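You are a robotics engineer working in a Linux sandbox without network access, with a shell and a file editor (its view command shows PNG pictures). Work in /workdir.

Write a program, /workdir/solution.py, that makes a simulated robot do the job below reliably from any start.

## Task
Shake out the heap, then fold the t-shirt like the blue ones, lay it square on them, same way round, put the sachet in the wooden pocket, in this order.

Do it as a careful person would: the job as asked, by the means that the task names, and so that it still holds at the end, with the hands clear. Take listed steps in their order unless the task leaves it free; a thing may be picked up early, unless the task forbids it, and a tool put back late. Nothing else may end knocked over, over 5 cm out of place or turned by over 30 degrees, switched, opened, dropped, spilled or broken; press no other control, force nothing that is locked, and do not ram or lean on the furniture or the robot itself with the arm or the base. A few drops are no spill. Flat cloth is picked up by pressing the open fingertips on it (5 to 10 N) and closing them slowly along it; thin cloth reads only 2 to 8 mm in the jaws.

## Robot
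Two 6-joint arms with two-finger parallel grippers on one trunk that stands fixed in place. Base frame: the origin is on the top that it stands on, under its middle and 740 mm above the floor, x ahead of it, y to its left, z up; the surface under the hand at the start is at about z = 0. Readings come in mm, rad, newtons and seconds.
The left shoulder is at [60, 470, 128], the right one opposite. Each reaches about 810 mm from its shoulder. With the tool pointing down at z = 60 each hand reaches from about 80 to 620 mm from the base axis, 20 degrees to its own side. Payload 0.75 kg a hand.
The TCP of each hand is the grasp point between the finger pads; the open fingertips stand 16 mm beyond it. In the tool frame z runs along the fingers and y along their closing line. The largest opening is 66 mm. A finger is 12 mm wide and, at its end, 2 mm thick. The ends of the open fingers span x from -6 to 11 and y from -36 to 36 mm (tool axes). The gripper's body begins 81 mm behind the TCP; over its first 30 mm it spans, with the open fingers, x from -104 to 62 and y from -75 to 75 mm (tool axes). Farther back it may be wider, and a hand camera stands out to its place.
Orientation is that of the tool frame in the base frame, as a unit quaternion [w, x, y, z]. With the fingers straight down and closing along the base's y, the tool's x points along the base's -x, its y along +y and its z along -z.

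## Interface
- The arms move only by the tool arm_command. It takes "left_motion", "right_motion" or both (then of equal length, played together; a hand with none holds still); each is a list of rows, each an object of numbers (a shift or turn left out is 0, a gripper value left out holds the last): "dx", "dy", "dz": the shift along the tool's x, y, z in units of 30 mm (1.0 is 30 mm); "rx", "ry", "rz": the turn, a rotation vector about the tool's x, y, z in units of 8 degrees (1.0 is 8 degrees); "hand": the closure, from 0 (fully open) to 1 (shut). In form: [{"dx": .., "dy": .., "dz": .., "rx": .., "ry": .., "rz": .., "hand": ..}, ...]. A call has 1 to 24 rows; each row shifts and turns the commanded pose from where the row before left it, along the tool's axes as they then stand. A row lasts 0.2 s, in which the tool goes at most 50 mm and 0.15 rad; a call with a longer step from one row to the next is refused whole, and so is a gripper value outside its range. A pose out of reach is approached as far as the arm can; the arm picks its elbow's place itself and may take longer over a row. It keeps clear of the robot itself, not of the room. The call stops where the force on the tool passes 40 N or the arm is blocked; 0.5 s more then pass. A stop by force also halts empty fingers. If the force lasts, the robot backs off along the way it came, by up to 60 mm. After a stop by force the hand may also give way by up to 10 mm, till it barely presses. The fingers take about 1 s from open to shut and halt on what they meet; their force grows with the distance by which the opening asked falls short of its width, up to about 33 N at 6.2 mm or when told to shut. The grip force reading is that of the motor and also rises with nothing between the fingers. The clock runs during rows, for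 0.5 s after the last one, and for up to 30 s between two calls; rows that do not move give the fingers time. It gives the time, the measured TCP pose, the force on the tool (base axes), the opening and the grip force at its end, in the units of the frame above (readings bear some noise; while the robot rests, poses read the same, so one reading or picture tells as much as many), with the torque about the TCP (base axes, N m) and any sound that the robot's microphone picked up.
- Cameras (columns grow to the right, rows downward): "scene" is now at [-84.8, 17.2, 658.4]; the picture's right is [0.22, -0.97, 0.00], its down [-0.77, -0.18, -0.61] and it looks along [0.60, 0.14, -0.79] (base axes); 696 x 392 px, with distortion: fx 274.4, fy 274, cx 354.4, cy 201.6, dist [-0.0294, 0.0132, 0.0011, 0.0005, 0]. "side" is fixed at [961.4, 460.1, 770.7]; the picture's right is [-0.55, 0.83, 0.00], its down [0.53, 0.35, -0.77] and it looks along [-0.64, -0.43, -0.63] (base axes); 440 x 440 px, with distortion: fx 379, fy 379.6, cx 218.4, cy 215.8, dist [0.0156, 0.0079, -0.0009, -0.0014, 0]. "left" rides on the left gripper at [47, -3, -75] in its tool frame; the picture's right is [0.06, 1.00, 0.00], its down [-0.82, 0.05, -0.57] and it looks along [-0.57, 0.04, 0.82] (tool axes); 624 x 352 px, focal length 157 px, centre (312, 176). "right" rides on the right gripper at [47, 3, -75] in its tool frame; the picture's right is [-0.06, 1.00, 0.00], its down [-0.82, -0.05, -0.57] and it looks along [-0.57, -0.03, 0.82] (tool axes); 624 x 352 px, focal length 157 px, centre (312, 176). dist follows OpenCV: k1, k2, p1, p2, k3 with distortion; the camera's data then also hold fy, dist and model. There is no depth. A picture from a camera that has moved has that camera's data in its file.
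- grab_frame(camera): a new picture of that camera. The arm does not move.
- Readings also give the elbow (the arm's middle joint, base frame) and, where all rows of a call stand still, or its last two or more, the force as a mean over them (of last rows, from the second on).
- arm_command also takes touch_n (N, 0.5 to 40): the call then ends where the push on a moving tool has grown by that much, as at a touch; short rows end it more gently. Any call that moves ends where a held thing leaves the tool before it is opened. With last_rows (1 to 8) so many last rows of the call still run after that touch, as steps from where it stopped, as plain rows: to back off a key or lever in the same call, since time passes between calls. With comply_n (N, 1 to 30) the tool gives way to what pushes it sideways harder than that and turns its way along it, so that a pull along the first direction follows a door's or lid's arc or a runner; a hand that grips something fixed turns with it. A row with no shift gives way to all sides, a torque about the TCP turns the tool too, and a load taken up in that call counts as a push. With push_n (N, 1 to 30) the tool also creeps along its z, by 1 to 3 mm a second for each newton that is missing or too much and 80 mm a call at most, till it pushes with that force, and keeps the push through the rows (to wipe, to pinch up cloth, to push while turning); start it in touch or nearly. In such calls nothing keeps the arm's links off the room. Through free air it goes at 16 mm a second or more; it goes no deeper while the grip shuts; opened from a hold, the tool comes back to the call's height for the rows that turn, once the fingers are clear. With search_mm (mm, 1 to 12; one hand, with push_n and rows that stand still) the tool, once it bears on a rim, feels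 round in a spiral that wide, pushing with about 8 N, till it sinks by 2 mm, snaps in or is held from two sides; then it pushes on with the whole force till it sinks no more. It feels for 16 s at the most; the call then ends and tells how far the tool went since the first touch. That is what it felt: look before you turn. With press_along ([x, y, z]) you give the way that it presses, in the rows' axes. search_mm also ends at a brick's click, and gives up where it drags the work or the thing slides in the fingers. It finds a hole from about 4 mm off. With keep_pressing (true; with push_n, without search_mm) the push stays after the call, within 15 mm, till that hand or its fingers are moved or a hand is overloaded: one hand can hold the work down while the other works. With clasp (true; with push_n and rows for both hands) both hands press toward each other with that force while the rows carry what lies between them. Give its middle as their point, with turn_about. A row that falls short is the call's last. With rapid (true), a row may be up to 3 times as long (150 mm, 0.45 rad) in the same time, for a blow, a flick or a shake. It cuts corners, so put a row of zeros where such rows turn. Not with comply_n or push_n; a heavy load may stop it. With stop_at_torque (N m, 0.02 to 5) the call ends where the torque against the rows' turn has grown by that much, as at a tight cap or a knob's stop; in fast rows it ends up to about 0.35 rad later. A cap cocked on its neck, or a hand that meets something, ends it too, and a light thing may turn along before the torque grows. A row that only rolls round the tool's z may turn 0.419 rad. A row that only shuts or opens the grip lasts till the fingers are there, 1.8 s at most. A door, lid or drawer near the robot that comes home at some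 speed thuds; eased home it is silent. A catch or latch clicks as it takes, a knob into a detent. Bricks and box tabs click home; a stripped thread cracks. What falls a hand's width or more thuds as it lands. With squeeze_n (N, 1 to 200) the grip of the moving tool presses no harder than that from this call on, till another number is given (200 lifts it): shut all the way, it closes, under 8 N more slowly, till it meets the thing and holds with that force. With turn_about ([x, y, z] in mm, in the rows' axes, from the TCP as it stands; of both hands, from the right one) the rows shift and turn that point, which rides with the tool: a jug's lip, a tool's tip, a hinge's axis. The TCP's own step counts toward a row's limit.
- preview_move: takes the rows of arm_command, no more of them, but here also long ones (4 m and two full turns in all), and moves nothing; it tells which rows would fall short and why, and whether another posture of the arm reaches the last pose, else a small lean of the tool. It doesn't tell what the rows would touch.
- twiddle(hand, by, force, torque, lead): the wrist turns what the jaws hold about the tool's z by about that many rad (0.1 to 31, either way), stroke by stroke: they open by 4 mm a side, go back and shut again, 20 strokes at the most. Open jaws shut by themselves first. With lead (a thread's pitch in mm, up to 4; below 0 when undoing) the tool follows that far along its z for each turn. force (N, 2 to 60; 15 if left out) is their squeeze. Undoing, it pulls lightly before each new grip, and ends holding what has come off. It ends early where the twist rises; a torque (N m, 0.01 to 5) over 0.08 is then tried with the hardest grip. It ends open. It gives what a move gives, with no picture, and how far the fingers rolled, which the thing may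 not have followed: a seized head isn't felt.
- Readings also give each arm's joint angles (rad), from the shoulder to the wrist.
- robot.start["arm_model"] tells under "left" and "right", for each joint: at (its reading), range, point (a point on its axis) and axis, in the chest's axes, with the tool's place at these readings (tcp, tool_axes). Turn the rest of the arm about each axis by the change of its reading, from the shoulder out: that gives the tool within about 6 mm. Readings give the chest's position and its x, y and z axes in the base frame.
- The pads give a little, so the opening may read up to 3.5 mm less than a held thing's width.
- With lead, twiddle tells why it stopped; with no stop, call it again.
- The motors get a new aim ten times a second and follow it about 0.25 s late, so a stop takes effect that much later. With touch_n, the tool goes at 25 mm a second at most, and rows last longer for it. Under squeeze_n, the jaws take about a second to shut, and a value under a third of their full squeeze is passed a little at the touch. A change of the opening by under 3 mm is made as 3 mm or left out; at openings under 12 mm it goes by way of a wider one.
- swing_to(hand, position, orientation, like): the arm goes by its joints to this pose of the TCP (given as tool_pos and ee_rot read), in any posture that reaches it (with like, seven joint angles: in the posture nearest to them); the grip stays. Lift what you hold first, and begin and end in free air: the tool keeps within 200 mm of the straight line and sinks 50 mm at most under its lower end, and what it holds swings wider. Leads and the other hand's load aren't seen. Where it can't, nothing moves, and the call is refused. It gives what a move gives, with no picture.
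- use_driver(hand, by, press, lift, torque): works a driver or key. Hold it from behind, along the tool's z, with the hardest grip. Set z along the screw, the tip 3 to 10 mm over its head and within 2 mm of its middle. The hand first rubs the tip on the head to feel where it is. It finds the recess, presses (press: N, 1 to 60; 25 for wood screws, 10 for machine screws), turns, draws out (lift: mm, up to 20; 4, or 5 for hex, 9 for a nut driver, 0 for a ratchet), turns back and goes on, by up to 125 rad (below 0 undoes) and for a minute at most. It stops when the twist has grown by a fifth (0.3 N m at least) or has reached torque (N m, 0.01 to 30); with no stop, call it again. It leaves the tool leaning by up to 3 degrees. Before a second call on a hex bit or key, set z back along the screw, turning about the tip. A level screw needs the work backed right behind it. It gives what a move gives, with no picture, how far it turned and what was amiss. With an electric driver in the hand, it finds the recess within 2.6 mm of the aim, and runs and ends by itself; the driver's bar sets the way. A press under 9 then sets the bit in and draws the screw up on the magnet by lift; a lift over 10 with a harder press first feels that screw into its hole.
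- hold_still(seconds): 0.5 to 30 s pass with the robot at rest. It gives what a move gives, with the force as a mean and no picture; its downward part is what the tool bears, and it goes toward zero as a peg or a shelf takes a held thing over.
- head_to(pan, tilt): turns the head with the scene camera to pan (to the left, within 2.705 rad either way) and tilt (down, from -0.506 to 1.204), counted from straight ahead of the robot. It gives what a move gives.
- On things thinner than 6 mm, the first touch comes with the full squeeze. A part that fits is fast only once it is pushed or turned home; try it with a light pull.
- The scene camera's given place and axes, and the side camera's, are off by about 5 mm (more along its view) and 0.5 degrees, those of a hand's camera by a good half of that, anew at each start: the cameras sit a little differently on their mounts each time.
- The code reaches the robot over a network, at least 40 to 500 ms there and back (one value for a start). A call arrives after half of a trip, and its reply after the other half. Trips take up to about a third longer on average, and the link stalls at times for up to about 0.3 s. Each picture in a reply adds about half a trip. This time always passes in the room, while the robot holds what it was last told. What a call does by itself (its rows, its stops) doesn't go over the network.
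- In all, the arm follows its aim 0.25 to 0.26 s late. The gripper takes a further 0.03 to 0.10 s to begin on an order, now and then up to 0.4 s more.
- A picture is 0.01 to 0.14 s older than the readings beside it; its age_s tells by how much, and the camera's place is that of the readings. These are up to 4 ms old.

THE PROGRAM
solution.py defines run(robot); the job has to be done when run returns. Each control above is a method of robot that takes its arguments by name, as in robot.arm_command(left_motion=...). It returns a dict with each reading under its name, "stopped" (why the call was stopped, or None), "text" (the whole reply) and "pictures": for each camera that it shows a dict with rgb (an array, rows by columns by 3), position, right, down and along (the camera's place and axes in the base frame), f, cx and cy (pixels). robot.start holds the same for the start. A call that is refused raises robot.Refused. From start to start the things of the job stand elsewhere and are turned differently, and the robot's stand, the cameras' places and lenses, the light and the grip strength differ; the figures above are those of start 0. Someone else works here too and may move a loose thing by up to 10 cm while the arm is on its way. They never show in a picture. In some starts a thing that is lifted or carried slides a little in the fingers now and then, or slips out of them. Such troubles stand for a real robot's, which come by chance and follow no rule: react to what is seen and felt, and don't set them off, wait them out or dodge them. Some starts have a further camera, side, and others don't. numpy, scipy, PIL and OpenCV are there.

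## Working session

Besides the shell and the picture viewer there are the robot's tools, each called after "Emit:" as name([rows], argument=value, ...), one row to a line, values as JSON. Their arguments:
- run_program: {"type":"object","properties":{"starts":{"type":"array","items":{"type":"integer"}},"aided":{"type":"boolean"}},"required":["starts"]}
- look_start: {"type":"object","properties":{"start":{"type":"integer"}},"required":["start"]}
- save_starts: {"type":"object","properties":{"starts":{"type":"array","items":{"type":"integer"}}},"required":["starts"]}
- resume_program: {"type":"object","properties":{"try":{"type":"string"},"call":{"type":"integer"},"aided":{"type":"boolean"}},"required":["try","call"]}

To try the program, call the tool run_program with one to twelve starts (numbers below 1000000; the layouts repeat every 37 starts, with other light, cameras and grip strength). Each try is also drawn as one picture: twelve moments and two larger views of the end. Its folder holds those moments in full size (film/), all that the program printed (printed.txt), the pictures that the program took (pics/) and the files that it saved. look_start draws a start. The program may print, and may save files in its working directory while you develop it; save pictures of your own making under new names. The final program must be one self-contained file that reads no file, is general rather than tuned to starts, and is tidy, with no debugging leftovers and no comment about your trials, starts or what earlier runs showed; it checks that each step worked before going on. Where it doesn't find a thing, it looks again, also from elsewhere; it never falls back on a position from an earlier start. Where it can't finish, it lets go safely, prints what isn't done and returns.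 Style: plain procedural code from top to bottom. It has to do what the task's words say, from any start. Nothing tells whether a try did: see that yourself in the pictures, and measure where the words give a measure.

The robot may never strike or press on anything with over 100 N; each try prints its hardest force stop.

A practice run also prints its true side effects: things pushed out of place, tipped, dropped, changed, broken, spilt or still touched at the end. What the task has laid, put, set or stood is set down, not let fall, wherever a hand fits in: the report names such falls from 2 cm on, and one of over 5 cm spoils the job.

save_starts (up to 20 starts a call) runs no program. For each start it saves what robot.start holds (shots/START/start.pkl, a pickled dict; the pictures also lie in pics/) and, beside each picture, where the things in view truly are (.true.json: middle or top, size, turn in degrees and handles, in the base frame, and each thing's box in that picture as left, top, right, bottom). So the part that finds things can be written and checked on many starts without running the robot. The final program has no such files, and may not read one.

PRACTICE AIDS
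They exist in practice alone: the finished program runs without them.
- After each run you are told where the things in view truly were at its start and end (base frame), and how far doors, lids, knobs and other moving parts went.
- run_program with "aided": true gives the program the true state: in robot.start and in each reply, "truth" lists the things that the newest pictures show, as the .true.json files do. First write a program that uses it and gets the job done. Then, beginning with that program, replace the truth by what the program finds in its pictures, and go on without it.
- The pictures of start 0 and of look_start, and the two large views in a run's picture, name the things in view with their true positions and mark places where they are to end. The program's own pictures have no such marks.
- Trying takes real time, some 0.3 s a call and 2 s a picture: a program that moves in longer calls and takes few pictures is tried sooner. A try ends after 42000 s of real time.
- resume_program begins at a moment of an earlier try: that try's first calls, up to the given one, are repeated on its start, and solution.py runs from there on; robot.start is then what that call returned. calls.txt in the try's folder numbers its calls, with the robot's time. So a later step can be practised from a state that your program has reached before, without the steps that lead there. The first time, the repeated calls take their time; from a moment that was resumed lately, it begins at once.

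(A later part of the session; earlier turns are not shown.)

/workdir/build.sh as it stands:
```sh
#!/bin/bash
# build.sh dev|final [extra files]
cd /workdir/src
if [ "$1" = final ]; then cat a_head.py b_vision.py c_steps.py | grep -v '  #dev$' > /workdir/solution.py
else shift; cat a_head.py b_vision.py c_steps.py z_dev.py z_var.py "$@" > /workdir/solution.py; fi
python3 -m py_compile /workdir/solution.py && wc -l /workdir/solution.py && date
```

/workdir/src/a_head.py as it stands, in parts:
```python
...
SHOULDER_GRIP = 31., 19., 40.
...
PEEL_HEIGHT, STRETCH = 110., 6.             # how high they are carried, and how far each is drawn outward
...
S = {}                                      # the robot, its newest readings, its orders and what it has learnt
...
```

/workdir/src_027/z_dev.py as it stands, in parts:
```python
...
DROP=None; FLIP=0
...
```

```bash
cd /workdir && sed -n 400,760p src/c_steps.py; cat src/z_dev.py src/z_var.py; cat dev/ed.py; cat dev/dry7.py
```

```text
    return vec(u, (left - right) / 2)


def fold_shoulders(shirt, frame):
    """Pinch both shoulders, draw the shirt clear of the robot's post, and carry them over the hem."""
    hem = hem_middle(shirt, frame)
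    drag = vec(np.clip(207 - place(hem, frame)[0], 0, 100), 0)
    pinched = pinch_edges(shirt, end_corners(shirt, frame, 1, SHOULDER_GRIP), 7., (24, 24), 3., 0.4, 1.85)
    start = {hand: to_frame(p, frame) for hand, p in pinched.items()}
    first, half = dict(S['aim']), (start['left'] - start['right'])[1] / 2 + STRETCH
    shoulders = (start['left'] + start['right']) / 2 + drag

    def arc(angles, hem):
        lower = vec(*place(hem, frame), frame[2] + heading(shoulders - hem))
        ways = {hand: [] for hand in HANDS}
        for hand, tilt in zip(HANDS, near_tilts(frame)):
            p0 = place(start[hand] + drag + (8, STRETCH * SIDE[hand]), frame) + S['offset'][hand]
            p1 = spot(lower, hand, -PAST_HEM, half) + usual_offset([hand])
            last = laying(hand, lower, SHOULDER_GRIP[2], tilt + 9, 22)
            for angle in angles:
                back, up = along(angle)
                R = tipped(blend(first[hand][1], last, (1 - back) / 2), frame[2] - 90 * SIDE[hand], 12 * up)
                ways[hand].append(way(hand, p0 + (p1 - p0) * (1 - back) / 2, 14 + min(165 * up, PEEL_HEIGHT), R, None,
                                      30 if 0 < angle < 165 else 20))
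        carry(ways)

    log('   hem', np.round(hem), 'drag', np.round(drag), start, half)  #dev
    arc((0, 25, 50, 75), hem + drag)
    shirt = find_shirt(picture('scene'))
    insist(shirt is None and 'the t-shirt has left its place')
    log('   hem now', np.round(hem_middle(shirt, frame))); peek('side')  #dev
    arc((95, 115, 135, 155, 170, 180), np.clip(hem_middle(shirt, frame), hem + drag - 40, hem + drag + 40))
    show('landed'); peek('side')  #dev
    let_go(HANDS, 24, {hand: 22 * along(frame[2] + (180 - SHOULDER_GRIP[2]) * SIDE[hand]) for hand in HANDS})


def fold_in_half(shirt, frame):
    """Gives the folded shirt's mask and frame."""
    for _ in range(3):
        frame = centred(shirt, vec(*GRID[shirt].mean(0), frame[2]), -185, 170)[0]
        note('strip', np.round(frame, 1), np.round(ends_at(shirt, frame, 0, 80)), [(u, *(round(reach_at(half_outline(shirt, frame, h), u - 210)) for h in HANDS)) for u in range(20, 400, 40)])  #dev
        try:
            fold_shoulders(shirt, frame)
        except RuntimeError:
            mishap()  #dev
            put_back()
        shirt = look_at_shirt()
        lengths = [np.ptp(ends_at(shirt, frame, v, 10)) for v in (-55, 55)]
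        note('packet', np.round(lengths), np.round(ends_at(shirt, frame, 0, 70)))  #dev
        if all(-25 < length - PILE[0] < 55 for length in lengths):
            return shirt, folded_frame(shirt, frame)[0]
        insist(min(lengths) < 350 and 'the t-shirt is folded askew')
    raise RuntimeError('the shoulders do not stay on the hem')


# Moving the board

def work_place(board, shirt):
    """A free place for the board at which both hands reach the pile."""
    off_shirt, on_table = clearance(shirt), -clearance(S['table'])
    rim = np.array([p for k in np.linspace(-1, 1, 8) for s in (-1, 1) for p in ((k, s), (s, k))])
    rim = rim * BOARD / 2 + (BOARD_MIDDLE, 0)
    spots = np.array([(x, y) for x in range(120, 330, 10) for y in range(100, 460, 10)], float)

    def lack(distances, least):
        return np.maximum(least - distances.min(1), 0)

    best = (np.inf,)
    for turn in range(-50, 11, 5):
        edge = spots[:, None] + place(rim, vec(0, 0, turn))
        grips = spots[:, None] + place([(40, FOLD_SPAN), (40, -FOLD_SPAN), (305, -FOLD_SPAN)], vec(0, 0, turn))
        cost = 6 * (lack(sample(off_shirt, edge), 35) + lack(sample(on_table, edge), -10)
                    + lack(distance('left', edge), 135) + lack(norm(edge, axis=-1), 80))
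        cost += 3 * lack(distance('left', grips[:, :1]), 235)
        cost += np.maximum(distance('right', grips[:, 1:]) - (740, 710), 0).sum(1)
        cost += 0.04 * norm(spots - board[:2], axis=1) + 0.3 * abs(turn - board[2]) + 0.4 * abs(turn + 10)
        if cost.min() < best[0]:
            best = cost.min(), vec(*spots[cost.argmin()], turn)
    log('   work place', best)  #dev
    return best[1]


def is_at(board, goal, within):
    return norm(board[:2] - goal[:2]) < within and abs(board[2] - goal[2]) < 0.4 * within


def past_the_foot(board):
    """The board's frame, moved away from the left arm's foot if it is too close to that."""
    foot = to_frame(SHOULDER['left'], board) - (BOARD_MIDDLE, 0)
    gap = np.clip(foot, -BOARD / 2, BOARD / 2) - foot
    return vec(*place(unit(gap) * max(135 - norm(gap), 0), board), board[2])


def slide_board(board, goal, within):
    """Take the board by the side wall of its pocket and slide it to goal."""
    wall = (-4, -61)
    p = place(wall, board) + usual_offset()
    R = leaning('left', [on_level(p, 10)], board[2])
    go({'left': [way('left', p, 150, R, closure(50), FAST), way('left', p, 52, R)]})
    seen = match_board(hand_picture('left'), board, -1)
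    log('   board', np.round(board, 1), 'by hand', seen if seen is None else np.round(seen, 1))  #dev
    if seen is None:
        doubt('board', board)
        seen = board + on_level(usual_offset(), 0)
    off = np.clip(lag('left'), -8, 8)
    p = place(wall, seen) - 0.6 * off[:2]
    R = leaning('left', [on_level(p, 10)], seen[2])
    go({'left': [point(p, 36, R), point(p, 14 - off[2], R, None, 15)]})
    S['squeeze'] = 40
    set_fingers(['left'], 1., 5)
    show('wall', ['left'])  #dev
    insist(not 3 < opening('left') < 13 and 'the fingers have missed the pocket')
    shift, z, target = aim('left')[:2] - place(wall, board), aim('left')[2] + 6, goal
    for _ in range(3):
        stations = [*map(past_the_foot, np.linspace(S['board'], target, 2 + int(norm(target - S['board']) / 34))[1:-1]),
                    target]
        go({'left': [way('left', place(wall, at) + shift, z, rotation((0, 0, np.radians(at[2] - board[2]))) @ R)
                     for at in stations]}, 18, 0.05)
        S['board'] = target
        found = find_board(picture('scene'), goal)
        log('   at', found, 'goal', goal)  #dev
        if found is None or is_at(found, goal, 0.6 * within):
            break
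        target = target + np.clip(goal - found, (-25, -25, -12), (25, 25, 12))


def bring_board(goal, within):
    for tries_left in range(4, -1, -1):
        board = look_at_board()
        note('board', np.round(board, 1), 'goal', np.round(goal, 1))  #dev
        if is_at(board, goal, within):
            return board
        insist(not tries_left and 'the board does not go to its place')
        with suppress(RuntimeError):
            slide_board(board, goal, within)
        S['squeeze'] = 200
        let_go(['left'], max(26, opening('left')))


# Laying the folded shirt on the pile

def lead_fold(frame, level, grips, *stations):
    """Lead the held fold through stations: how far ahead of and above its place on a shirt at frame, and the pace."""
    turn = rotation((0, 0, np.radians(frame[2])))
    carry({hand: [way(hand, place(grip + (u, 0), frame), level + z, turn @ R, None, pace) for u, z, pace in stations]
           for hand, (grip, R) in grips.items()})
    log('   lag', {h: np.round(lag(h)) for h in HANDS}, 'w', [opening(h) for h in HANDS], 'T', round((force('right') - force('left'))[1] / 2, 1))  #dev


def pinch_fold(frame):
    """Pinch all layers at the last fold. Gives the shirt's frame, half its size, and the pinched points."""
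    for tries_left in (2, 1, 0):
        shirt = search('t-shirt', lambda cam: find_shirt(cam, 20))[1]
        frame, half = folded_frame(shirt, frame)
        ahead, targets = along(frame[2]), {}
        for hand in HANDS:
            u = ends_at(shirt, frame, FOLD_SPAN * SIDE[hand], 5)[1] - FOLD_BITE
            targets[hand] = spot(frame, hand, u, FOLD_SPAN), ahead, -outward(frame, hand), [(ahead, FOLD_BITE)]
        try:
            return frame, half, pinch_edges(shirt, targets, 8., FOLD_TILTS, 6., thick=3.4, together=True)
        except RuntimeError as trouble:
            mishap()  #dev
            put_back()
            insist(not tries_left and trouble)


def lift_by_fold(frame):
    """Lift the shirt by its last fold. Gives the hands' poses in the shirt's frame, and the way down.

    The way down leads from where the shirt hangs over its collar's place to where it lies drawn out.
    """
    frame, half, pinched = pinch_fold(frame)
    log('   half', np.round(half), 'frame', np.round(frame, 1), 'grips', {h: np.round(to_frame(p, frame)) for h, p in pinched.items()}); peek('side')  #dev
    shift = np.mean([measured(hand)[0][:2] - pinched[hand] for hand in HANDS], 0)
    frame = frame + on_level(shift, 0)
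    grips = {hand: (to_frame(measured(hand)[0], frame) + (0, 2 * SIDE[hand]),
                    rotation((0, 0, -np.radians(frame[2]))) @ S['aim'][hand][1]) for hand in HANDS}
    long = 2 * half[0] - FOLD_BITE + 8
    lead_fold(frame, 0, grips, (-4, 35, 20), (-25, 90, 28), (-65, 150, 30), (-110, long, 30),
              (-125, PILE_TOP + long + 25, 30))
    peek('side')  #dev
    return grips, [(-long - 22, long + 22, 30), (-long - 5, long - 12, 20), (45 - long, long - 45, 28),
                   (105 - long, long - 95, 28), (-45, 55, 28), (-12, 30, 20), (0, 18, 12)]


def make_room(frame):
    """Move the folded shirt to the right, out of the board's way. Gives its new frame."""
    goal = vec(290, -70, 0)
    grips, down = lift_by_fold(frame)
    lead_fold(goal, 0, grips, *down, (0, 14, 10))
    let_go(HANDS, 28, dict.fromkeys(HANDS, vec(18, 0)))
    return goal


def lay_on_pile(pile, frame):
    """Lift the folded shirt by its fold, set its collar on the pile's near end and draw it out over the pile."""
    goal = pile + on_level(usual_offset(), 0)
    grips, down = lift_by_fold(frame)
    for tries_left in (2, 1, 0):
        log('   hang pile', np.round(pile, 1), 'goal', np.round(goal, 1))  #dev
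        lead_fold(goal, PILE_TOP, grips, down[0])
        peek('side')  #dev
        lead_fold(goal, PILE_TOP, grips, *down[1:])
        off = off_pile(picture('scene'), pile)
        show('set'); log('   off', np.round(off)); peek('side')  #dev
        laid, goal = goal, vec(*place(-off, goal), goal[2])
        if not tries_left or (off[0] < 7 and abs(off[1]) < 9):
            break
        lead_fold(laid, PILE_TOP, grips, *down[4:1:-1], np.add(down[0], (22, 0, 0)))
    lead_fold(goal, PILE_TOP, grips, (0, 14, 10))
    peek('scene')  #dev
    let_go(HANDS, 28, dict.fromkeys(HANDS, 18 * along(pile[2])))


def lies_square(pile):
    """Whether the shirt's four edges are those of the pile."""
    shirt = search('t-shirt', lambda cam: find_shirt(cam, PILE_TOP + 14))[1]
    sides = [side_line(half_outline(shirt, pile, hand), -60, 85) @ (1, u) for hand in HANDS for u in (-60, 85)]
    off = np.r_[np.abs(ends_at(shirt, pile, 0, 70)) - PILE[0] / 2, np.array(sides) - PILE[1] / 2]
    note('on pile: near far left left right right', np.round(off))  #dev
    peek('side')  #dev
    return np.abs(off).max() < 25


def fold_onto_pile():
    """Gives whether the shirt has come to lie square on the pile."""
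    shirt, frame = shake_out()
    shirt = fold_in_sides(shirt, frame)
    shirt, frame = fold_in_half(shirt, frame)
    if frame[1] > 10:
        frame, shirt = make_room(frame), look_at_shirt()
    S['home'] = look_at_board()
    board = bring_board(work_place(S['home'], shirt), 22)
    pile = search('pile', lambda cam: find_pile(cam, board))[1]
    lay_on_pile(pile, frame)
    return lies_square(pile)


def return_board():
    if S['home'] is not None:
        bring_board(S['home'], 14)
        S['home'] = None


# The sachet

def take_sachet(hand, sachet, level):
    """Grip the sachet across its width. Gives how high the fingertips are over what it lies on."""
    head = max(sachet[2] + vec(-180, 0, 180), key=lambda a: along(a) @ along(0.6 * bearing(hand, sachet)))
    p = sachet[:2] + 22 * along(head)
    R = leaning(hand, [on_level(p, 0), on_level(p, 60)], head)
    go({hand: [way(hand, p, 150, R, 0., FAST), way(hand, p, level + 62, R)]})
    seen = find_sachet(hand_picture(hand), around(sachet, 140))
    log('   sachet', np.round(sachet), 'by hand', seen if seen is None else np.round(seen))  #dev
    if seen is None:
        doubt('sachet', sachet)
        seen = sachet + on_level(usual_offset(), 0)
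    R = leaning(hand, [on_level(seen, 0), on_level(seen, 60)], head + (seen[2] - head + 90) % 180 - 90)
    go({hand: [point(seen, level + 34, R)]})
    off = np.clip(lag(hand), -9, 9)
    go({hand: [point(seen[:2] - off[:2], level + 7 - off[2], R)]}, 16)
    S['squeeze'] = 9
    set_fingers([hand], 1., 2)
    show('sachet', [hand])  #dev
    insist(not 15 < opening(hand) < 50 and 'the fingers have missed the sachet')
    return measured(hand)[0][2] - level


def set_down(hand, p, R, z):
    """Lower the held sachet till it touches, which is when the fingertips are at about z, and let go."""
    carry({hand: [way(hand, p, z + 12, R)]}, 14)
    play(route({hand: [way(hand, p, z - lag(hand)[2] - 8, R)]}, 3), touch_n=5)
    show('set down', [hand])  #dev
    set_fingers([hand], closure(opening(hand) + 12), 3)
    go({hand: [raised(hand, aim(hand)[2] + 35, 20), raised(hand, 160, FAST), parked(hand)]})


def hand_across(height):
    """Carry the sachet low over the table to where the left hand reaches it."""
    z, middle = aim('right')[2] + 16, vec(265, 15)
    carry({'right': [raised('right', z, 15), way('right', middle, z, facing(0))]}, 36)
    set_down('right', middle, facing(0), height)


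def put_in_pocket(board, height):
    """Carry the sachet in from the side, just over the rim, and lower it where the hand's camera sees the pocket."""
    R, z = leaning('left', [on_level(board, 10)], board[2] - 90), height + 41

    def beside(v, level, pace=None):
        return way('left', place((-5, v), board), level, R, None, pace)

    carry({'left': [raised('left', z - 20, 15), beside(-230, z - 8), beside(-165, z)]}, 36)
    high = z - np.clip(lag('left')[2], -12, 0)
    carry({'left': [beside(-140, high, 15), beside(40, high)]}, 36)
    seen = match_board(hand_picture('left'), board, 1)
    log('   pocket', np.round(board, 1), 'by hand', seen if seen is None else np.round(seen, 1))  #dev
    seen = board + on_level(usual_offset(), 0) if seen is None else seen
    R = leaning('left', [on_level(seen, 10)], seen[2] - 90)
    carry({'left': [way('left', seen, z - 4, R)]}, 20)
    set_down('left', seen[:2] - np.clip(lag('left')[:2], -8, 8), R, POCKET_FLOOR + height)


def stow_sachet():
    for moves_left in range(7, -1, -1):
        board = look_at_board()
        sachet = search('sachet', lambda cam: find_sachet(cam, grown(S['table'], 10)))[1]
        u, v = to_frame(sachet, board)
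        note('sachet', np.round(sachet), 'in pocket frame', round(u), round(v))  #dev
        if abs(u) < 34 and abs(v) < 70:
            return
        insist(not moves_left and 'the sachet does not get into the pocket')
        hand = 'left' if distance('left', sachet) < 570 else 'right'
        height = 0
        try:
            height = take_sachet(hand, sachet, BOARD_TOP if -45 < u < 60 and abs(v) < BOARD[1] / 2 else 0)
            if hand == 'left':
                put_in_pocket(board, height)
            else:
                hand_across(height)
        except RuntimeError:
            mishap()  #dev
            if holds(hand):
                play(route({hand: [way(hand, aim(hand), height + 2, S['aim'][hand][1])]}, 7))
            let_go([hand], FULL_OPENING)


# The job

def run(robot):
    S.update(robot=robot, reading=robot.start, view=None, board=None, home=None, squeeze=200, pinched={},
             adrift=set(), doubts=[],
             told=dict.fromkeys(HANDS, 200), closed=dict.fromkeys(HANDS, 0.),
             offset={hand: vec(0, 0) for hand in HANDS}, offsets={hand: [] for hand in HANDS})
    S['aim'] = {hand: measured(hand) for hand in HANDS}
    todo = ['fold the t-shirt and lay it on the pile', 'put the sachet in the pocket']
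    try:
        park(HANDS)
        S['table'] = search('table', find_table)[1]
        look_at_board()
        for tries_left in (1, 0):
            try:
                if not fold_onto_pile():
                    print('Not done: the t-shirt is on the pile, but its edges are not square with it.')
                break
            except RuntimeError as trouble:
                mishap()  #dev
                put_down()
                return_board()
                insist(not tries_left and trouble)
        todo[0] = 'slide the board back to its place'
        return_board()
        del todo[0]
        stow_sachet()
    except (RuntimeError, robot.Refused) as trouble:
        mishap()  #dev
        S['aim'] = {hand: measured(hand) for hand in HANDS}
        put_down()
        print(f'Not done: {"; ".join(todo)}. Reason: {trouble}.')


# ---- development harness
import traceback
def log(*a):
    with open('log.txt','a') as f: print(*a,file=f)
def truth(name):
    for t in S.get('truth') or []:
        if t['name']==name: return t
def note(*a):
    t=truth('yellow t-shirt'); log('==',S['reading']['time_s'],*a)
    if t: log('      truth',{k:v for k,v in t.items() if k not in('name','box')})
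    if a[0] in('board','sachet') or 'pile' in a[0]: log('      ',[{k:v for k,v in t.items() if k in('centre','top','yaw','tilt')} for t in S.get('truth') or [] if t['name'] in('wooden pocket','folded blue t-shirt','sachet')])
def show(tag,hands=HANDS):
    r=S['reading']; s=f"[{tag}] t={r['time_s']}"
    for h in hands: s+=f"\n    {h[0]} tip={np.round(measured(h)[0],1)} err={np.round(lag(h),1)} F={r[h+'_force']} w={r[h+'_gripper_width']} g={r[h+'_grip_force']}"
    log(s)
def mishap(): log('   MISHAP',traceback.format_exc().strip().splitlines()[-1]); show('mishap')
def picture(camera):
    r=S['robot'].grab_frame(camera=camera)
    if camera=='scene' and 'truth' in r: S['truth']=r['truth']
    return r['pictures'][camera]
def peek(*cams):
    for c in cams:
        try: picture(c)
        except Exception: pass
    t=truth('yellow t-shirt')
    if 'scene' in cams and t: log('      truth',{k:v for k,v in t.items() if k not in('name','box')})
import contextlib
@contextlib.contextmanager
def suppress(e):
    try: yield
    except e: mishap()
class TimeUp(Exception): pass
_play=play
def play(paths,**o):
    if S['reading']['time_s']>S.get('cap',CAP): raise TimeUp
    return _play(paths,**o)
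DROP=None; FLIP=0
_shake,_sp,_lc,_ls=shake,shows_print,lay_crosswise,lies_square
def shake(n):
    S['shakes']=S.get('shakes',0)+1
    if DROP and S['shakes']==DROP[0]: set_fingers([DROP[1]],0.6); log('forced drop'); raise RuntimeError('dropped')
    _shake(n)
def shows_print(cam,shirt): return True if FLIP and not S.get('flipped') else _sp(cam,shirt)
def lay_crosswise(*a): S['flipped']=1; return _lc(*a)
def lies_square(pile):
    r=_ls(pile)
    if DROP or FLIP: S['cap']=0
    return r
_run=run
def run(robot):
    S['truth']=robot.start.get('truth'); t=truth('linen board')
    if t:
        L=min(LAY,key=lambda s:np.hypot(LAY[s][0]-t['centre'][0],LAY[s][1]-t['centre'][1])); globals().update(VAR.get(L,{})); log('layout',L,VAR.get(L))
    try: _run(robot); log('end',S['reading']['time_s'])
    except Exception: log(traceback.format_exc())
LAY={0: [430.0, 389.0], 1: [390.0, 378.0], 2: [362.0, 382.0], 3: [398.0, 306.0], 4: [390.0, 335.0], 5: [521.0, 327.0], 6: [340.0, 332.0], 7: [446.0, 345.0], 8: [475.0, 417.0], 9: [381.0, 461.0], 10: [445.0, 367.0], 11: [350.0, 351.0], 12: [352.0, 303.0], 13: [479.0, 438.0], 14: [393.0, 304.0], 15: [398.0, 337.0], 16: [359.0, 315.0], 17: [386.0, 348.0], 18: [506.0, 386.0], 19: [415.0, 345.0], 20: [465.0, 420.0], 21: [333.0, 342.0], 22: [432.0, 388.0], 23: [361.0, 385.0], 24: [339.0, 331.0], 25: [391.0, 446.0], 26: [469.0, 281.0], 27: [503.0, 453.0], 28: [487.0, 424.0], 29: [444.0, 427.0], 30: [627.0, 325.0], 31: [400.0, 372.0], 32: [416.0, 384.0], 33: [345.0, 322.0], 34: [356.0, 302.0], 35: [359.0, 483.0], 36: [378.0, 336.0]}
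CAP=320
VAR={3:dict(WAIST_LINE=80.,CUFF_LINE=66.),4:dict(WAIST_LINE=80.,CUFF_LINE=66.),5:dict(WAIST_LINE=88.,CUFF_LINE=66.),6:dict(WAIST_LINE=88.,CUFF_LINE=66.),
     7:dict(DROP=(2,'right')),8:dict(DROP=(1,'left')),9:dict(DROP=(2,'left')),10:dict(FLIP=1)}
def sub(f,a,b,n=1):
    s=open(f).read(); assert s.count(a)>=1,(f,a); assert n!=1 or s.count(a)==1,(f,a,s.count(a)); open(f,'w').write(s.replace(a,b))
def between(f,a,b,new):
    s=open(f).read(); i=s.index(a); j=s.index(b,i); open(f,'w').write(s[:i]+new+s[j:])
A,B,C,Z='/workdir/src/a_head.py','/workdir/src/b_vision.py','/workdir/src/c_steps.py','/workdir/src/z_dev.py'
"""dry run of solution.py (dev build) in a painted world; checks reach, rows, clearances"""
import sys,glob,os,traceback; sys.path.insert(0,'/workdir/dev')
from fake import *
from tv import load
import cv2
from multiprocessing import Pool
FLAT=[(0,158),(248,158),(245,195),(330,230),(385,135),(425,55),(412,0)]
def one(n):
    out=[]; spec=importlib.util.spec_from_file_location('sol','/workdir/solution.py'); m=importlib.util.module_from_spec(spec); spec.loader.exec_module(m)
    f=Fake(n); f.st['text']=''; vec=m.vec; T={t['name']:t for t in f.start['truth']}
    for h in m.HANDS: f.st[h+'_grip_force']=30; f.st[h+'_force']=[0,0,11]
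    keys=os.environ.get('K','reach,STOP,MISHAP,Trace,not found,MISSED,AGAIN').split(',')
    def lg(*a):
        s=' '.join(map(str,a))
        if any(k in s for k in keys) and 'TimeUp' not in s: out.append(s)
    exec(os.environ.get('X',''),m.__dict__); m.log=lg; m.peek=lambda *a:None
    real=f.start['pictures']['scene']; table=m.find_table(real); b=T['linen board']
    pk=T.get('wooden pocket'); a=(pk['yaw']-90) if pk else b['yaw']-90; a=(a+90)%180-90
    W=dict(board=vec(*(np.array(b['centre'][:2])-129*m.along(a)),a),shirt=np.array(T['yellow t-shirt']['corners'])[:,:2],z=4,sachet=vec(*T['sachet']['centre'][:2],T['sachet']['yaw']),front=False)
    table=cv2.fillConvexPoly(np.zeros(table.shape,np.uint8),cv2.convexHull(m.cells(np.vstack([m.GRID[table],[[-50,400],[-50,-380]]])).astype(np.int32)),1)>0
    m.S['table']=table; hs=m.find_shirt(real)
    if hs is not None and hs.sum()*4>24000: W['shirt']=m.outline(hs,8.)
    def sym(half,x): return m.place(np.array(half+[(u,-v) for u,v in half[::-1]],float),x)
    def render(cam,hide=False):
        H,Wd=cam['rgb'].shape[:2]; v,u=np.indices((H,Wd)); d=((u-cam['cx'])/cam['f'])[...,None]*cam['right']+((v-cam['cy'])/cam['f'])[...,None]*cam['down']+cam['along']
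        img=np.full((H,Wd,3),(40,30,25),np.uint8)
        def paint(mask,z,col):
            t=(z-cam['position'][2])/np.minimum(d[...,2],-1e-3); c=m.cells(cam['position']+d*t[...,None]).astype(np.float32)
            img[(cv2.remap(mask.astype(np.uint8),c,None,cv2.INTER_NEAREST)>0)&(t>0)]=col
        poly=lambda P:cv2.fillPoly(np.zeros(table.shape,np.uint8),[(m.cells(P)*16).round().astype(np.int32)],1,shift=4)
        paint(table,0,(170,170,168)); paint(poly(sym([(-41,115),(299,115)],W['board'])),4,(215,165,115))
        pile=vec(*m.place((177,-2),W['board']),W['board'][2])
        for z in(10,26,42): paint(poly(sym([(-112,48),(-88,90),(100,89),(110,78)],pile)),z,(120,160,215))
        if not hide:
            P=sym([(-112,48),(-88,95),(110,95)],pile) if W['z']>50 else W['shirt']; paint(poly(P),W['z'],(225,205,80))
            if W['front']: paint(m.around(m.place((280,0),W['x']),17),4,(230,110,80))
        paint(poly(sym([(-32,21),(32,21)],W['sachet'])),11,(130,100,170)); cam['rgb']=img; return cam
    def grab(camera):
        f.t+=0.2
        if camera=='scene':
            pan,tilt=m.S['view']; al=vec(np.cos(pan)*np.cos(tilt),np.sin(pan)*np.cos(tilt),-np.sin(tilt)); ri=vec(np.sin(pan),-np.cos(pan),0)
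            if W.get('sliding'): W['board']=m.S['board']
            cam=dict(rgb=real['rgb'],position=np.array(real['position']),along=al,right=ri,down=np.cross(al,ri),f=274.,cx=354.,cy=201.); return {'pictures':{camera:render(cam,m.holds('left') and m.holds('right') and W.get('step') not in('fold_shoulders','lay_on_pile','lead_fold'))}}
        p,R=m.measured(camera); s=m.SIDE[camera]
        cam=dict(rgb=np.zeros((352,624,3)),position=p+R@vec(47,-3*s,-91),right=R@vec(.06*s,1,0),down=R@vec(-.82,.05*s,-.57),along=R@vec(-.57,.04*s,.82),f=157.,cx=312.,cy=176.)
        return {'pictures':{camera:render(cam,m.holds(camera) and m.S['squeeze']!=9)}}
    f.grab_frame=grab; times=[]
    def after(name,fn,before=None):
        g=getattr(m,name)
        def w(*a,**k):
            if before: before(*a)
            W['step']=name; r=g(*a,**k); fn(*a); times.append(f'{name}:{f.t:.0f}'); return r
        setattr(m,name,w)
    cp=m.choose_place
    def choose(*a): W['at']=cp(*a); return W['at']
    m.choose_place=choose
    after('spread_heap',lambda *a:W.update(shirt=sym([(0,158),(248,158),(310,215),(315,0)],vec(W['at'][0]+320,W['at'][1],180))))
    after('draw_nearer',lambda *a:W.update(shirt=W['shirt']+(-80,-80)))
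    def cone():
        if 'tip' in W: W['shirt']=np.array([W['tip'],(450,90),(545,30),(450,-70)],float); del W['tip']
    after('put_down',cone,lambda:W.update(tip=(130,100 if m.holds('left') else -240)) if m.holds('left')!=m.holds('right') else None)
    flip=[bool(os.environ.get('FLIP'))]
    def laid(*a): W['x']=vec(*W['at'],0); W.update(shirt=sym(FLAT,W['x']),front=flip[0]); flip[0]=False
    after('lay_from_hem',laid)
    after('lay_crosswise',lambda *a:W.update(front=False,shirt=sym([(0,158),(248,158),(260,0)],vec(350,58,-90))))
    after('fold_edges',lambda *a:W.update(shirt=sym([(0,m.WAIST_LINE+6),(100,m.WAIST_LINE+8)]+FLAT[1:] if a[3]==16 else [(0,m.WAIST_LINE+4),(210,(m.WAIST_LINE+2*m.CUFF_LINE)/3+11),(412,m.CUFF_LINE+4),(425,55),(412,0)],W['x'])))
    after('fold_shoulders',lambda *a:W.update(shirt=sym([(0,55),(25,m.CUFF_LINE+12),(240,m.CUFF_LINE+17)],vec(W["x"][0]+np.clip(200-W["x"][0],0,93)-62,W['x'][1],0))))
    after('slide_board',lambda *a:W.update(sliding=False),lambda *a:W.update(sliding=True))
    after('lift_by_fold',lambda *a:None); after('make_room',lambda *a:W.update(shirt=sym([(0,55),(25,90),(240,87)],vec(170,-70,0)))); after('lead_fold',lambda *a:W.update(z=64) if a[1]>0 else None); after('lay_on_pile',lambda *a:None)
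    after('take_sachet',lambda *a:None); after('hand_across',lambda *a:W.update(sachet=vec(265,15,0))); after('put_in_pocket',lambda *a:W.update(sachet=W['board']+(0,0,90)))
    pts=np.array([[x,y,z] for x in(26,46,66) for y in(-22,0,22) for z in(-97,-68)]+[[s*20,t*75,-81] for s in(-1,1) for t in(-1,1)]+[[x,s*25,-81] for s in(-1,0,1) for x in(-104,-70)]+[[0,0,16],[0,0,-30]],float)
    cmd=f.arm_command; worst={}
    def ac(left_motion=None,right_motion=None,**o):
        for i in range(len(left_motion or right_motion)):
            r=cmd(left_motion and left_motion[i:i+1],right_motion and right_motion[i:i+1],**o); f.t-=0.7; B={}
            def rec(k,d):
                if d<worst.get(k,(1e9,))[0]: worst[k]=(round(float(d)),*([] if ':' in k else [W.get('step')]),round(f.t))
            for h in m.HANDS:
                q=r[h+'_ee_rot']; R=Rot.from_quat([*q[1:],q[0]]).as_matrix(); B[h]=P=np.array(r[h+'_tool_pos'])+pts@R.T
                Q=np.c_[np.abs(m.to_frame(P,W['board'])-(177,0))-m.PILE/2,P[:,2]-max(50,W['z']+14 if W.get('step')!='lead_fold' else 0)]
                if not(W.get('step')=='lead_fold' and P[-2,1]>60): rec('pile',(np.linalg.norm(np.maximum(Q,0),axis=1)+np.minimum(Q.max(1),0)).min() if not W.get('sliding') else 99)
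                rec('table',P[:-2,2].min()); j=m.joints(h,P[-2],R)
                if j is None or j[1]>1.21 or j[2]<0.66 or j[2]>2.95 or abs(j[3])>2.9 or j[4]>2.18 or abs(j[5])>3.05: rec('joint '+h+str(None if j is None else np.round(j,1)) if 0 else 'joint '+h,-1); worst.setdefault('q',None if j is None else np.round(j,2).tolist())
                wr=P[-2]-216*R[:,2]; L=np.linspace(m.SHOULDER[h],wr,30); rec('pole',min(np.linalg.norm(L[:,:2],axis=1).min(),np.linalg.norm(P[:,:2],axis=1).min()))
                if m.S['squeeze']==9 and r[h+'_gripper_width']<=5: f.st[h+'_gripper_width']=r[h+'_gripper_width']=42
            if os.environ.get('Q') and W.get('step')==os.environ['Q']: out.append(' '.join(f"{np.round(B[h][-2])} {np.round(m.joints(h,B[h][-2],m.measured(h)[1]),2) if m.joints(h,B[h][-2],m.measured(h)[1]) is not None else None}" for h in m.HANDS))
            rec('hands'+(':'+str(W.get('step')) if W.get('step') in('fold_edges','fold_shoulders','lift_by_fold','lead_fold') else ''),np.linalg.norm(B['left'][:,None]-B['right'],axis=-1).min())
        f.t+=0.7; return r
    f.arm_command=ac; m.CAP=999; m.print=lambda *a:out.append('PRINT '+str(a))
    m.run(f)
    return f"== {n} t={f.t:.0f} {' '.join(times) if os.environ.get('T') else times[-1:]} {worst}\n"+''.join('    '+l[:1500 if 'Trace' in l else 200]+'\n' for l in out[:int(os.environ.get('N',6))])
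if __name__=='__main__':
    ns=list(map(int,sys.argv[1:])) or range(37)
    with Pool(min(len(ns),os.cpu_count())) as p:
        for s in p.imap(one,ns): print(s,end='')
```

```bash
cd /workdir && python3 - <<'E'
s=open('src/z_var.py').read().splitlines()[0]
open('src/z_var.py','w').write(s+'''
CAP=250; STOP=1
_a=dict(PEEL_HEIGHT=110.,SHOULDER_GRIP=(31.,19.,40.)); _b=dict(PEEL_HEIGHT=65.,SHOULDER_GRIP=(31.,19.,40.))
_c=dict(PEEL_HEIGHT=110.,SHOULDER_GRIP=(28.,24.,40.)); _d=dict(PEEL_HEIGHT=65.,SHOULDER_GRIP=(28.,24.,40.))
VAR={6:_a,11:_a,15:_a, 5:_b,12:_b,16:_b, 1:_c,13:_c,28:_c, 4:_d,14:_d,17:_d}
''')
z=open('src/z_dev.py').read().replace("if DROP or FLIP: S['cap']=0","if DROP or FLIP or STOP: S['cap']=0").replace("DROP=None; FLIP=0","DROP=None; FLIP=0; STOP=0")
open('src/z_dev.py','w').write(z)
E
cat src/z_var.py | tail -4; ./build.sh dev && time python3 dev/dry7.py 1 4 5 6 11 12 13 14 15 16 17 28 30
```

```text
CAP=250; STOP=1
_a=dict(PEEL_HEIGHT=110.,SHOULDER_GRIP=(31.,19.,40.)); _b=dict(PEEL_HEIGHT=65.,SHOULDER_GRIP=(31.,19.,40.))
_c=dict(PEEL_HEIGHT=110.,SHOULDER_GRIP=(28.,24.,40.)); _d=dict(PEEL_HEIGHT=65.,SHOULDER_GRIP=(28.,24.,40.))
VAR={6:_a,11:_a,15:_a, 5:_b,12:_b,16:_b, 1:_c,13:_c,28:_c, 4:_d,14:_d,17:_d}
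1611 /workdir/solution.py
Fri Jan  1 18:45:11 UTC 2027
== 1 t=163 ['lay_on_pile:163'] {'pile': (9, 'lift_by_fold', 129), 'table': (19, 'lift_by_fold', 130), 'pole': (41, 'fold_shoulders', 109), 'hands': (111, 'spread_heap', 11), 'hands:fold_edges': (67, 60), 'hands:fold_shoulders': (15, 99), 'hands:lift_by_fold': (22, 125), 'hands:lead_fold': (32, 131)}
       reach [589, 481]
       reach [657, 587]
== 4 t=161 ['lay_on_pile:161'] {'pile': (11, 'lift_by_fold', 129), 'table': (19, 'lift_by_fold', 129), 'pole': (41, 'fold_shoulders', 108), 'hands': (88, 'spread_heap', 11), 'hands:fold_edges': (67, 60), 'hands:fold_shoulders': (15, 98), 'hands:lift_by_fold': (19, 124), 'hands:lead_fold': (30, 129)}
       reach [590, 481]
       reach [656, 586]
== 5 t=163 ['lay_on_pile:163'] {'pile': (9, 'lift_by_fold', 129), 'table': (19, 'lift_by_fold', 130), 'pole': (42, 'fold_shoulders', 108), 'hands': (86, 'spread_heap', 12), 'hands:fold_edges': (67, 61), 'hands:fold_shoulders': (26, 99), 'hands:lift_by_fold': (22, 125), 'hands:lead_fold': (32, 136)}
       reach [589, 481]
       reach [666, 582]
== 6 t=162 ['lay_on_pile:162'] {'pile': (11, 'lift_by_fold', 127), 'table': (19, 'lift_by_fold', 129), 'pole': (35, 'fold_shoulders', 108), 'hands': (93, 'spread_heap', 11), 'hands:fold_edges': (67, 60), 'hands:fold_shoulders': (19, 98), 'hands:lift_by_fold': (21, 124), 'hands:lead_fold': (30, 130)}
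       reach [589, 481]
       reach [642, 569]
== 11 t=163 ['lay_on_pile:163'] {'pile': (9, 'lift_by_fold', 129), 'table': (19, 'lift_by_fold', 130), 'pole': (43, 'fold_shoulders', 108), 'hands': (108, 'spread_heap', 11), 'hands:fold_edges': (67, 60), 'hands:fold_shoulders': (20, 99), 'hands:lift_by_fold': (22, 125), 'hands:lead_fold': (32, 131)}
       reach [589, 482]
       reach [658, 588]
== 12 t=161 ['lay_on_pile:160'] {'pile': (10, 'lift_by_fold', 126), 'table': (19, 'lift_by_fold', 128), 'pole': (41, 'fold_shoulders', 107), 'hands': (84, 'spread_heap', 11), 'hands:fold_edges': (66, 60), 'hands:fold_shoulders': (26, 98), 'hands:lift_by_fold': (22, 123), 'hands:lead_fold': (32, 133)}
       reach [599, 472]
       reach [664, 581]
== 13 t=165 ['lay_on_pile:165'] {'pile': (9, 'lift_by_fold', 131), 'table': (19, 'lift_by_fold', 132), 'pole': (41, 'fold_shoulders', 109), 'hands': (117, 'spread_heap', 11), 'hands:fold_edges': (68, 61), 'hands:fold_shoulders': (15, 99), 'hands:lift_by_fold': (22, 127), 'hands:lead_fold': (32, 133)}
       reach [589, 481]
       reach [657, 586]
== 14 t=162 ['lay_on_pile:162'] {'pile': (11, 'lift_by_fold', 127), 'table': (19, 'lift_by_fold', 129), 'pole': (40, 'fold_shoulders', 108), 'hands': (85, 'spread_heap', 11), 'hands:fold_edges': (67, 60), 'hands:fold_shoulders': (25, 99), 'hands:lift_by_fold': (22, 124), 'hands:lead_fold': (34, 130)}
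       reach [589, 481]
       reach [672, 576]
== 15 t=162 ['lay_on_pile:162'] {'pile': (10, 'lift_by_fold', 127), 'table': (19, 'lift_by_fold', 129), 'pole': (42, 'fold_shoulders', 107), 'hands': (108, 'spread_heap', 11), 'hands:fold_edges': (67, 60), 'hands:fold_shoulders': (19, 98), 'hands:lift_by_fold': (21, 124), 'hands:lead_fold': (30, 130)}
       reach [590, 481]
       reach [658, 588]
== 16 t=161 ['lay_on_pile:161'] {'pile': (11, 'lift_by_fold', 129), 'table': (19, 'lift_by_fold', 129), 'pole': (45, 'fold_shoulders', 108), 'hands': (75, None, 0), 'hands:fold_edges': (67, 60), 'hands:fold_shoulders': (20, 98), 'hands:lift_by_fold': (19, 124), 'hands:lead_fold': (30, 129)}
       reach [599, 472]
       reach [657, 586]
== 17 t=162 ['lay_on_pile:161'] {'pile': (9, 'lift_by_fold', 127), 'table': (19, 'lift_by_fold', 129), 'pole': (40, 'fold_shoulders', 107), 'hands': (92, 'spread_heap', 10), 'hands:fold_edges': (68, 60), 'hands:fold_shoulders': (14, 98), 'hands:lift_by_fold': (22, 124), 'hands:lead_fold': (32, 130)}
       reach [589, 482]
       reach [658, 588]
== 28 t=177 ['lay_on_pile:177'] {'pile': (9, 'lift_by_fold', 144), 'table': (19, 'lift_by_fold', 144), 'pole': (40, 'fold_shoulders', 122), 'hands': (84, 'spread_heap', 24), 'hands:fold_edges': (67, 73), 'hands:fold_shoulders': (15, 112), 'hands:lift_by_fold': (22, 139), 'hands:lead_fold': (32, 145)}
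       reach [589, 482]
       reach [659, 588]
== 30 t=184 ['lay_on_pile:184'] {'pile': (6, 'lift_by_fold', 148), 'table': (17, 'lift_by_fold', 117), 'pole': (30, 'fold_shoulders', 109), 'hands': (114, 'spread_heap', 11), 'hands:fold_edges': (41, 82), 'hands:fold_shoulders': (18, 99), 'hands:lift_by_fold': (22, 113), 'hands:lead_fold': (31, 118)}
       reach [489, 581]
       reach [572, 634]
real	0m59.181s
user	1m38.840s
sys	0m11.252s
```

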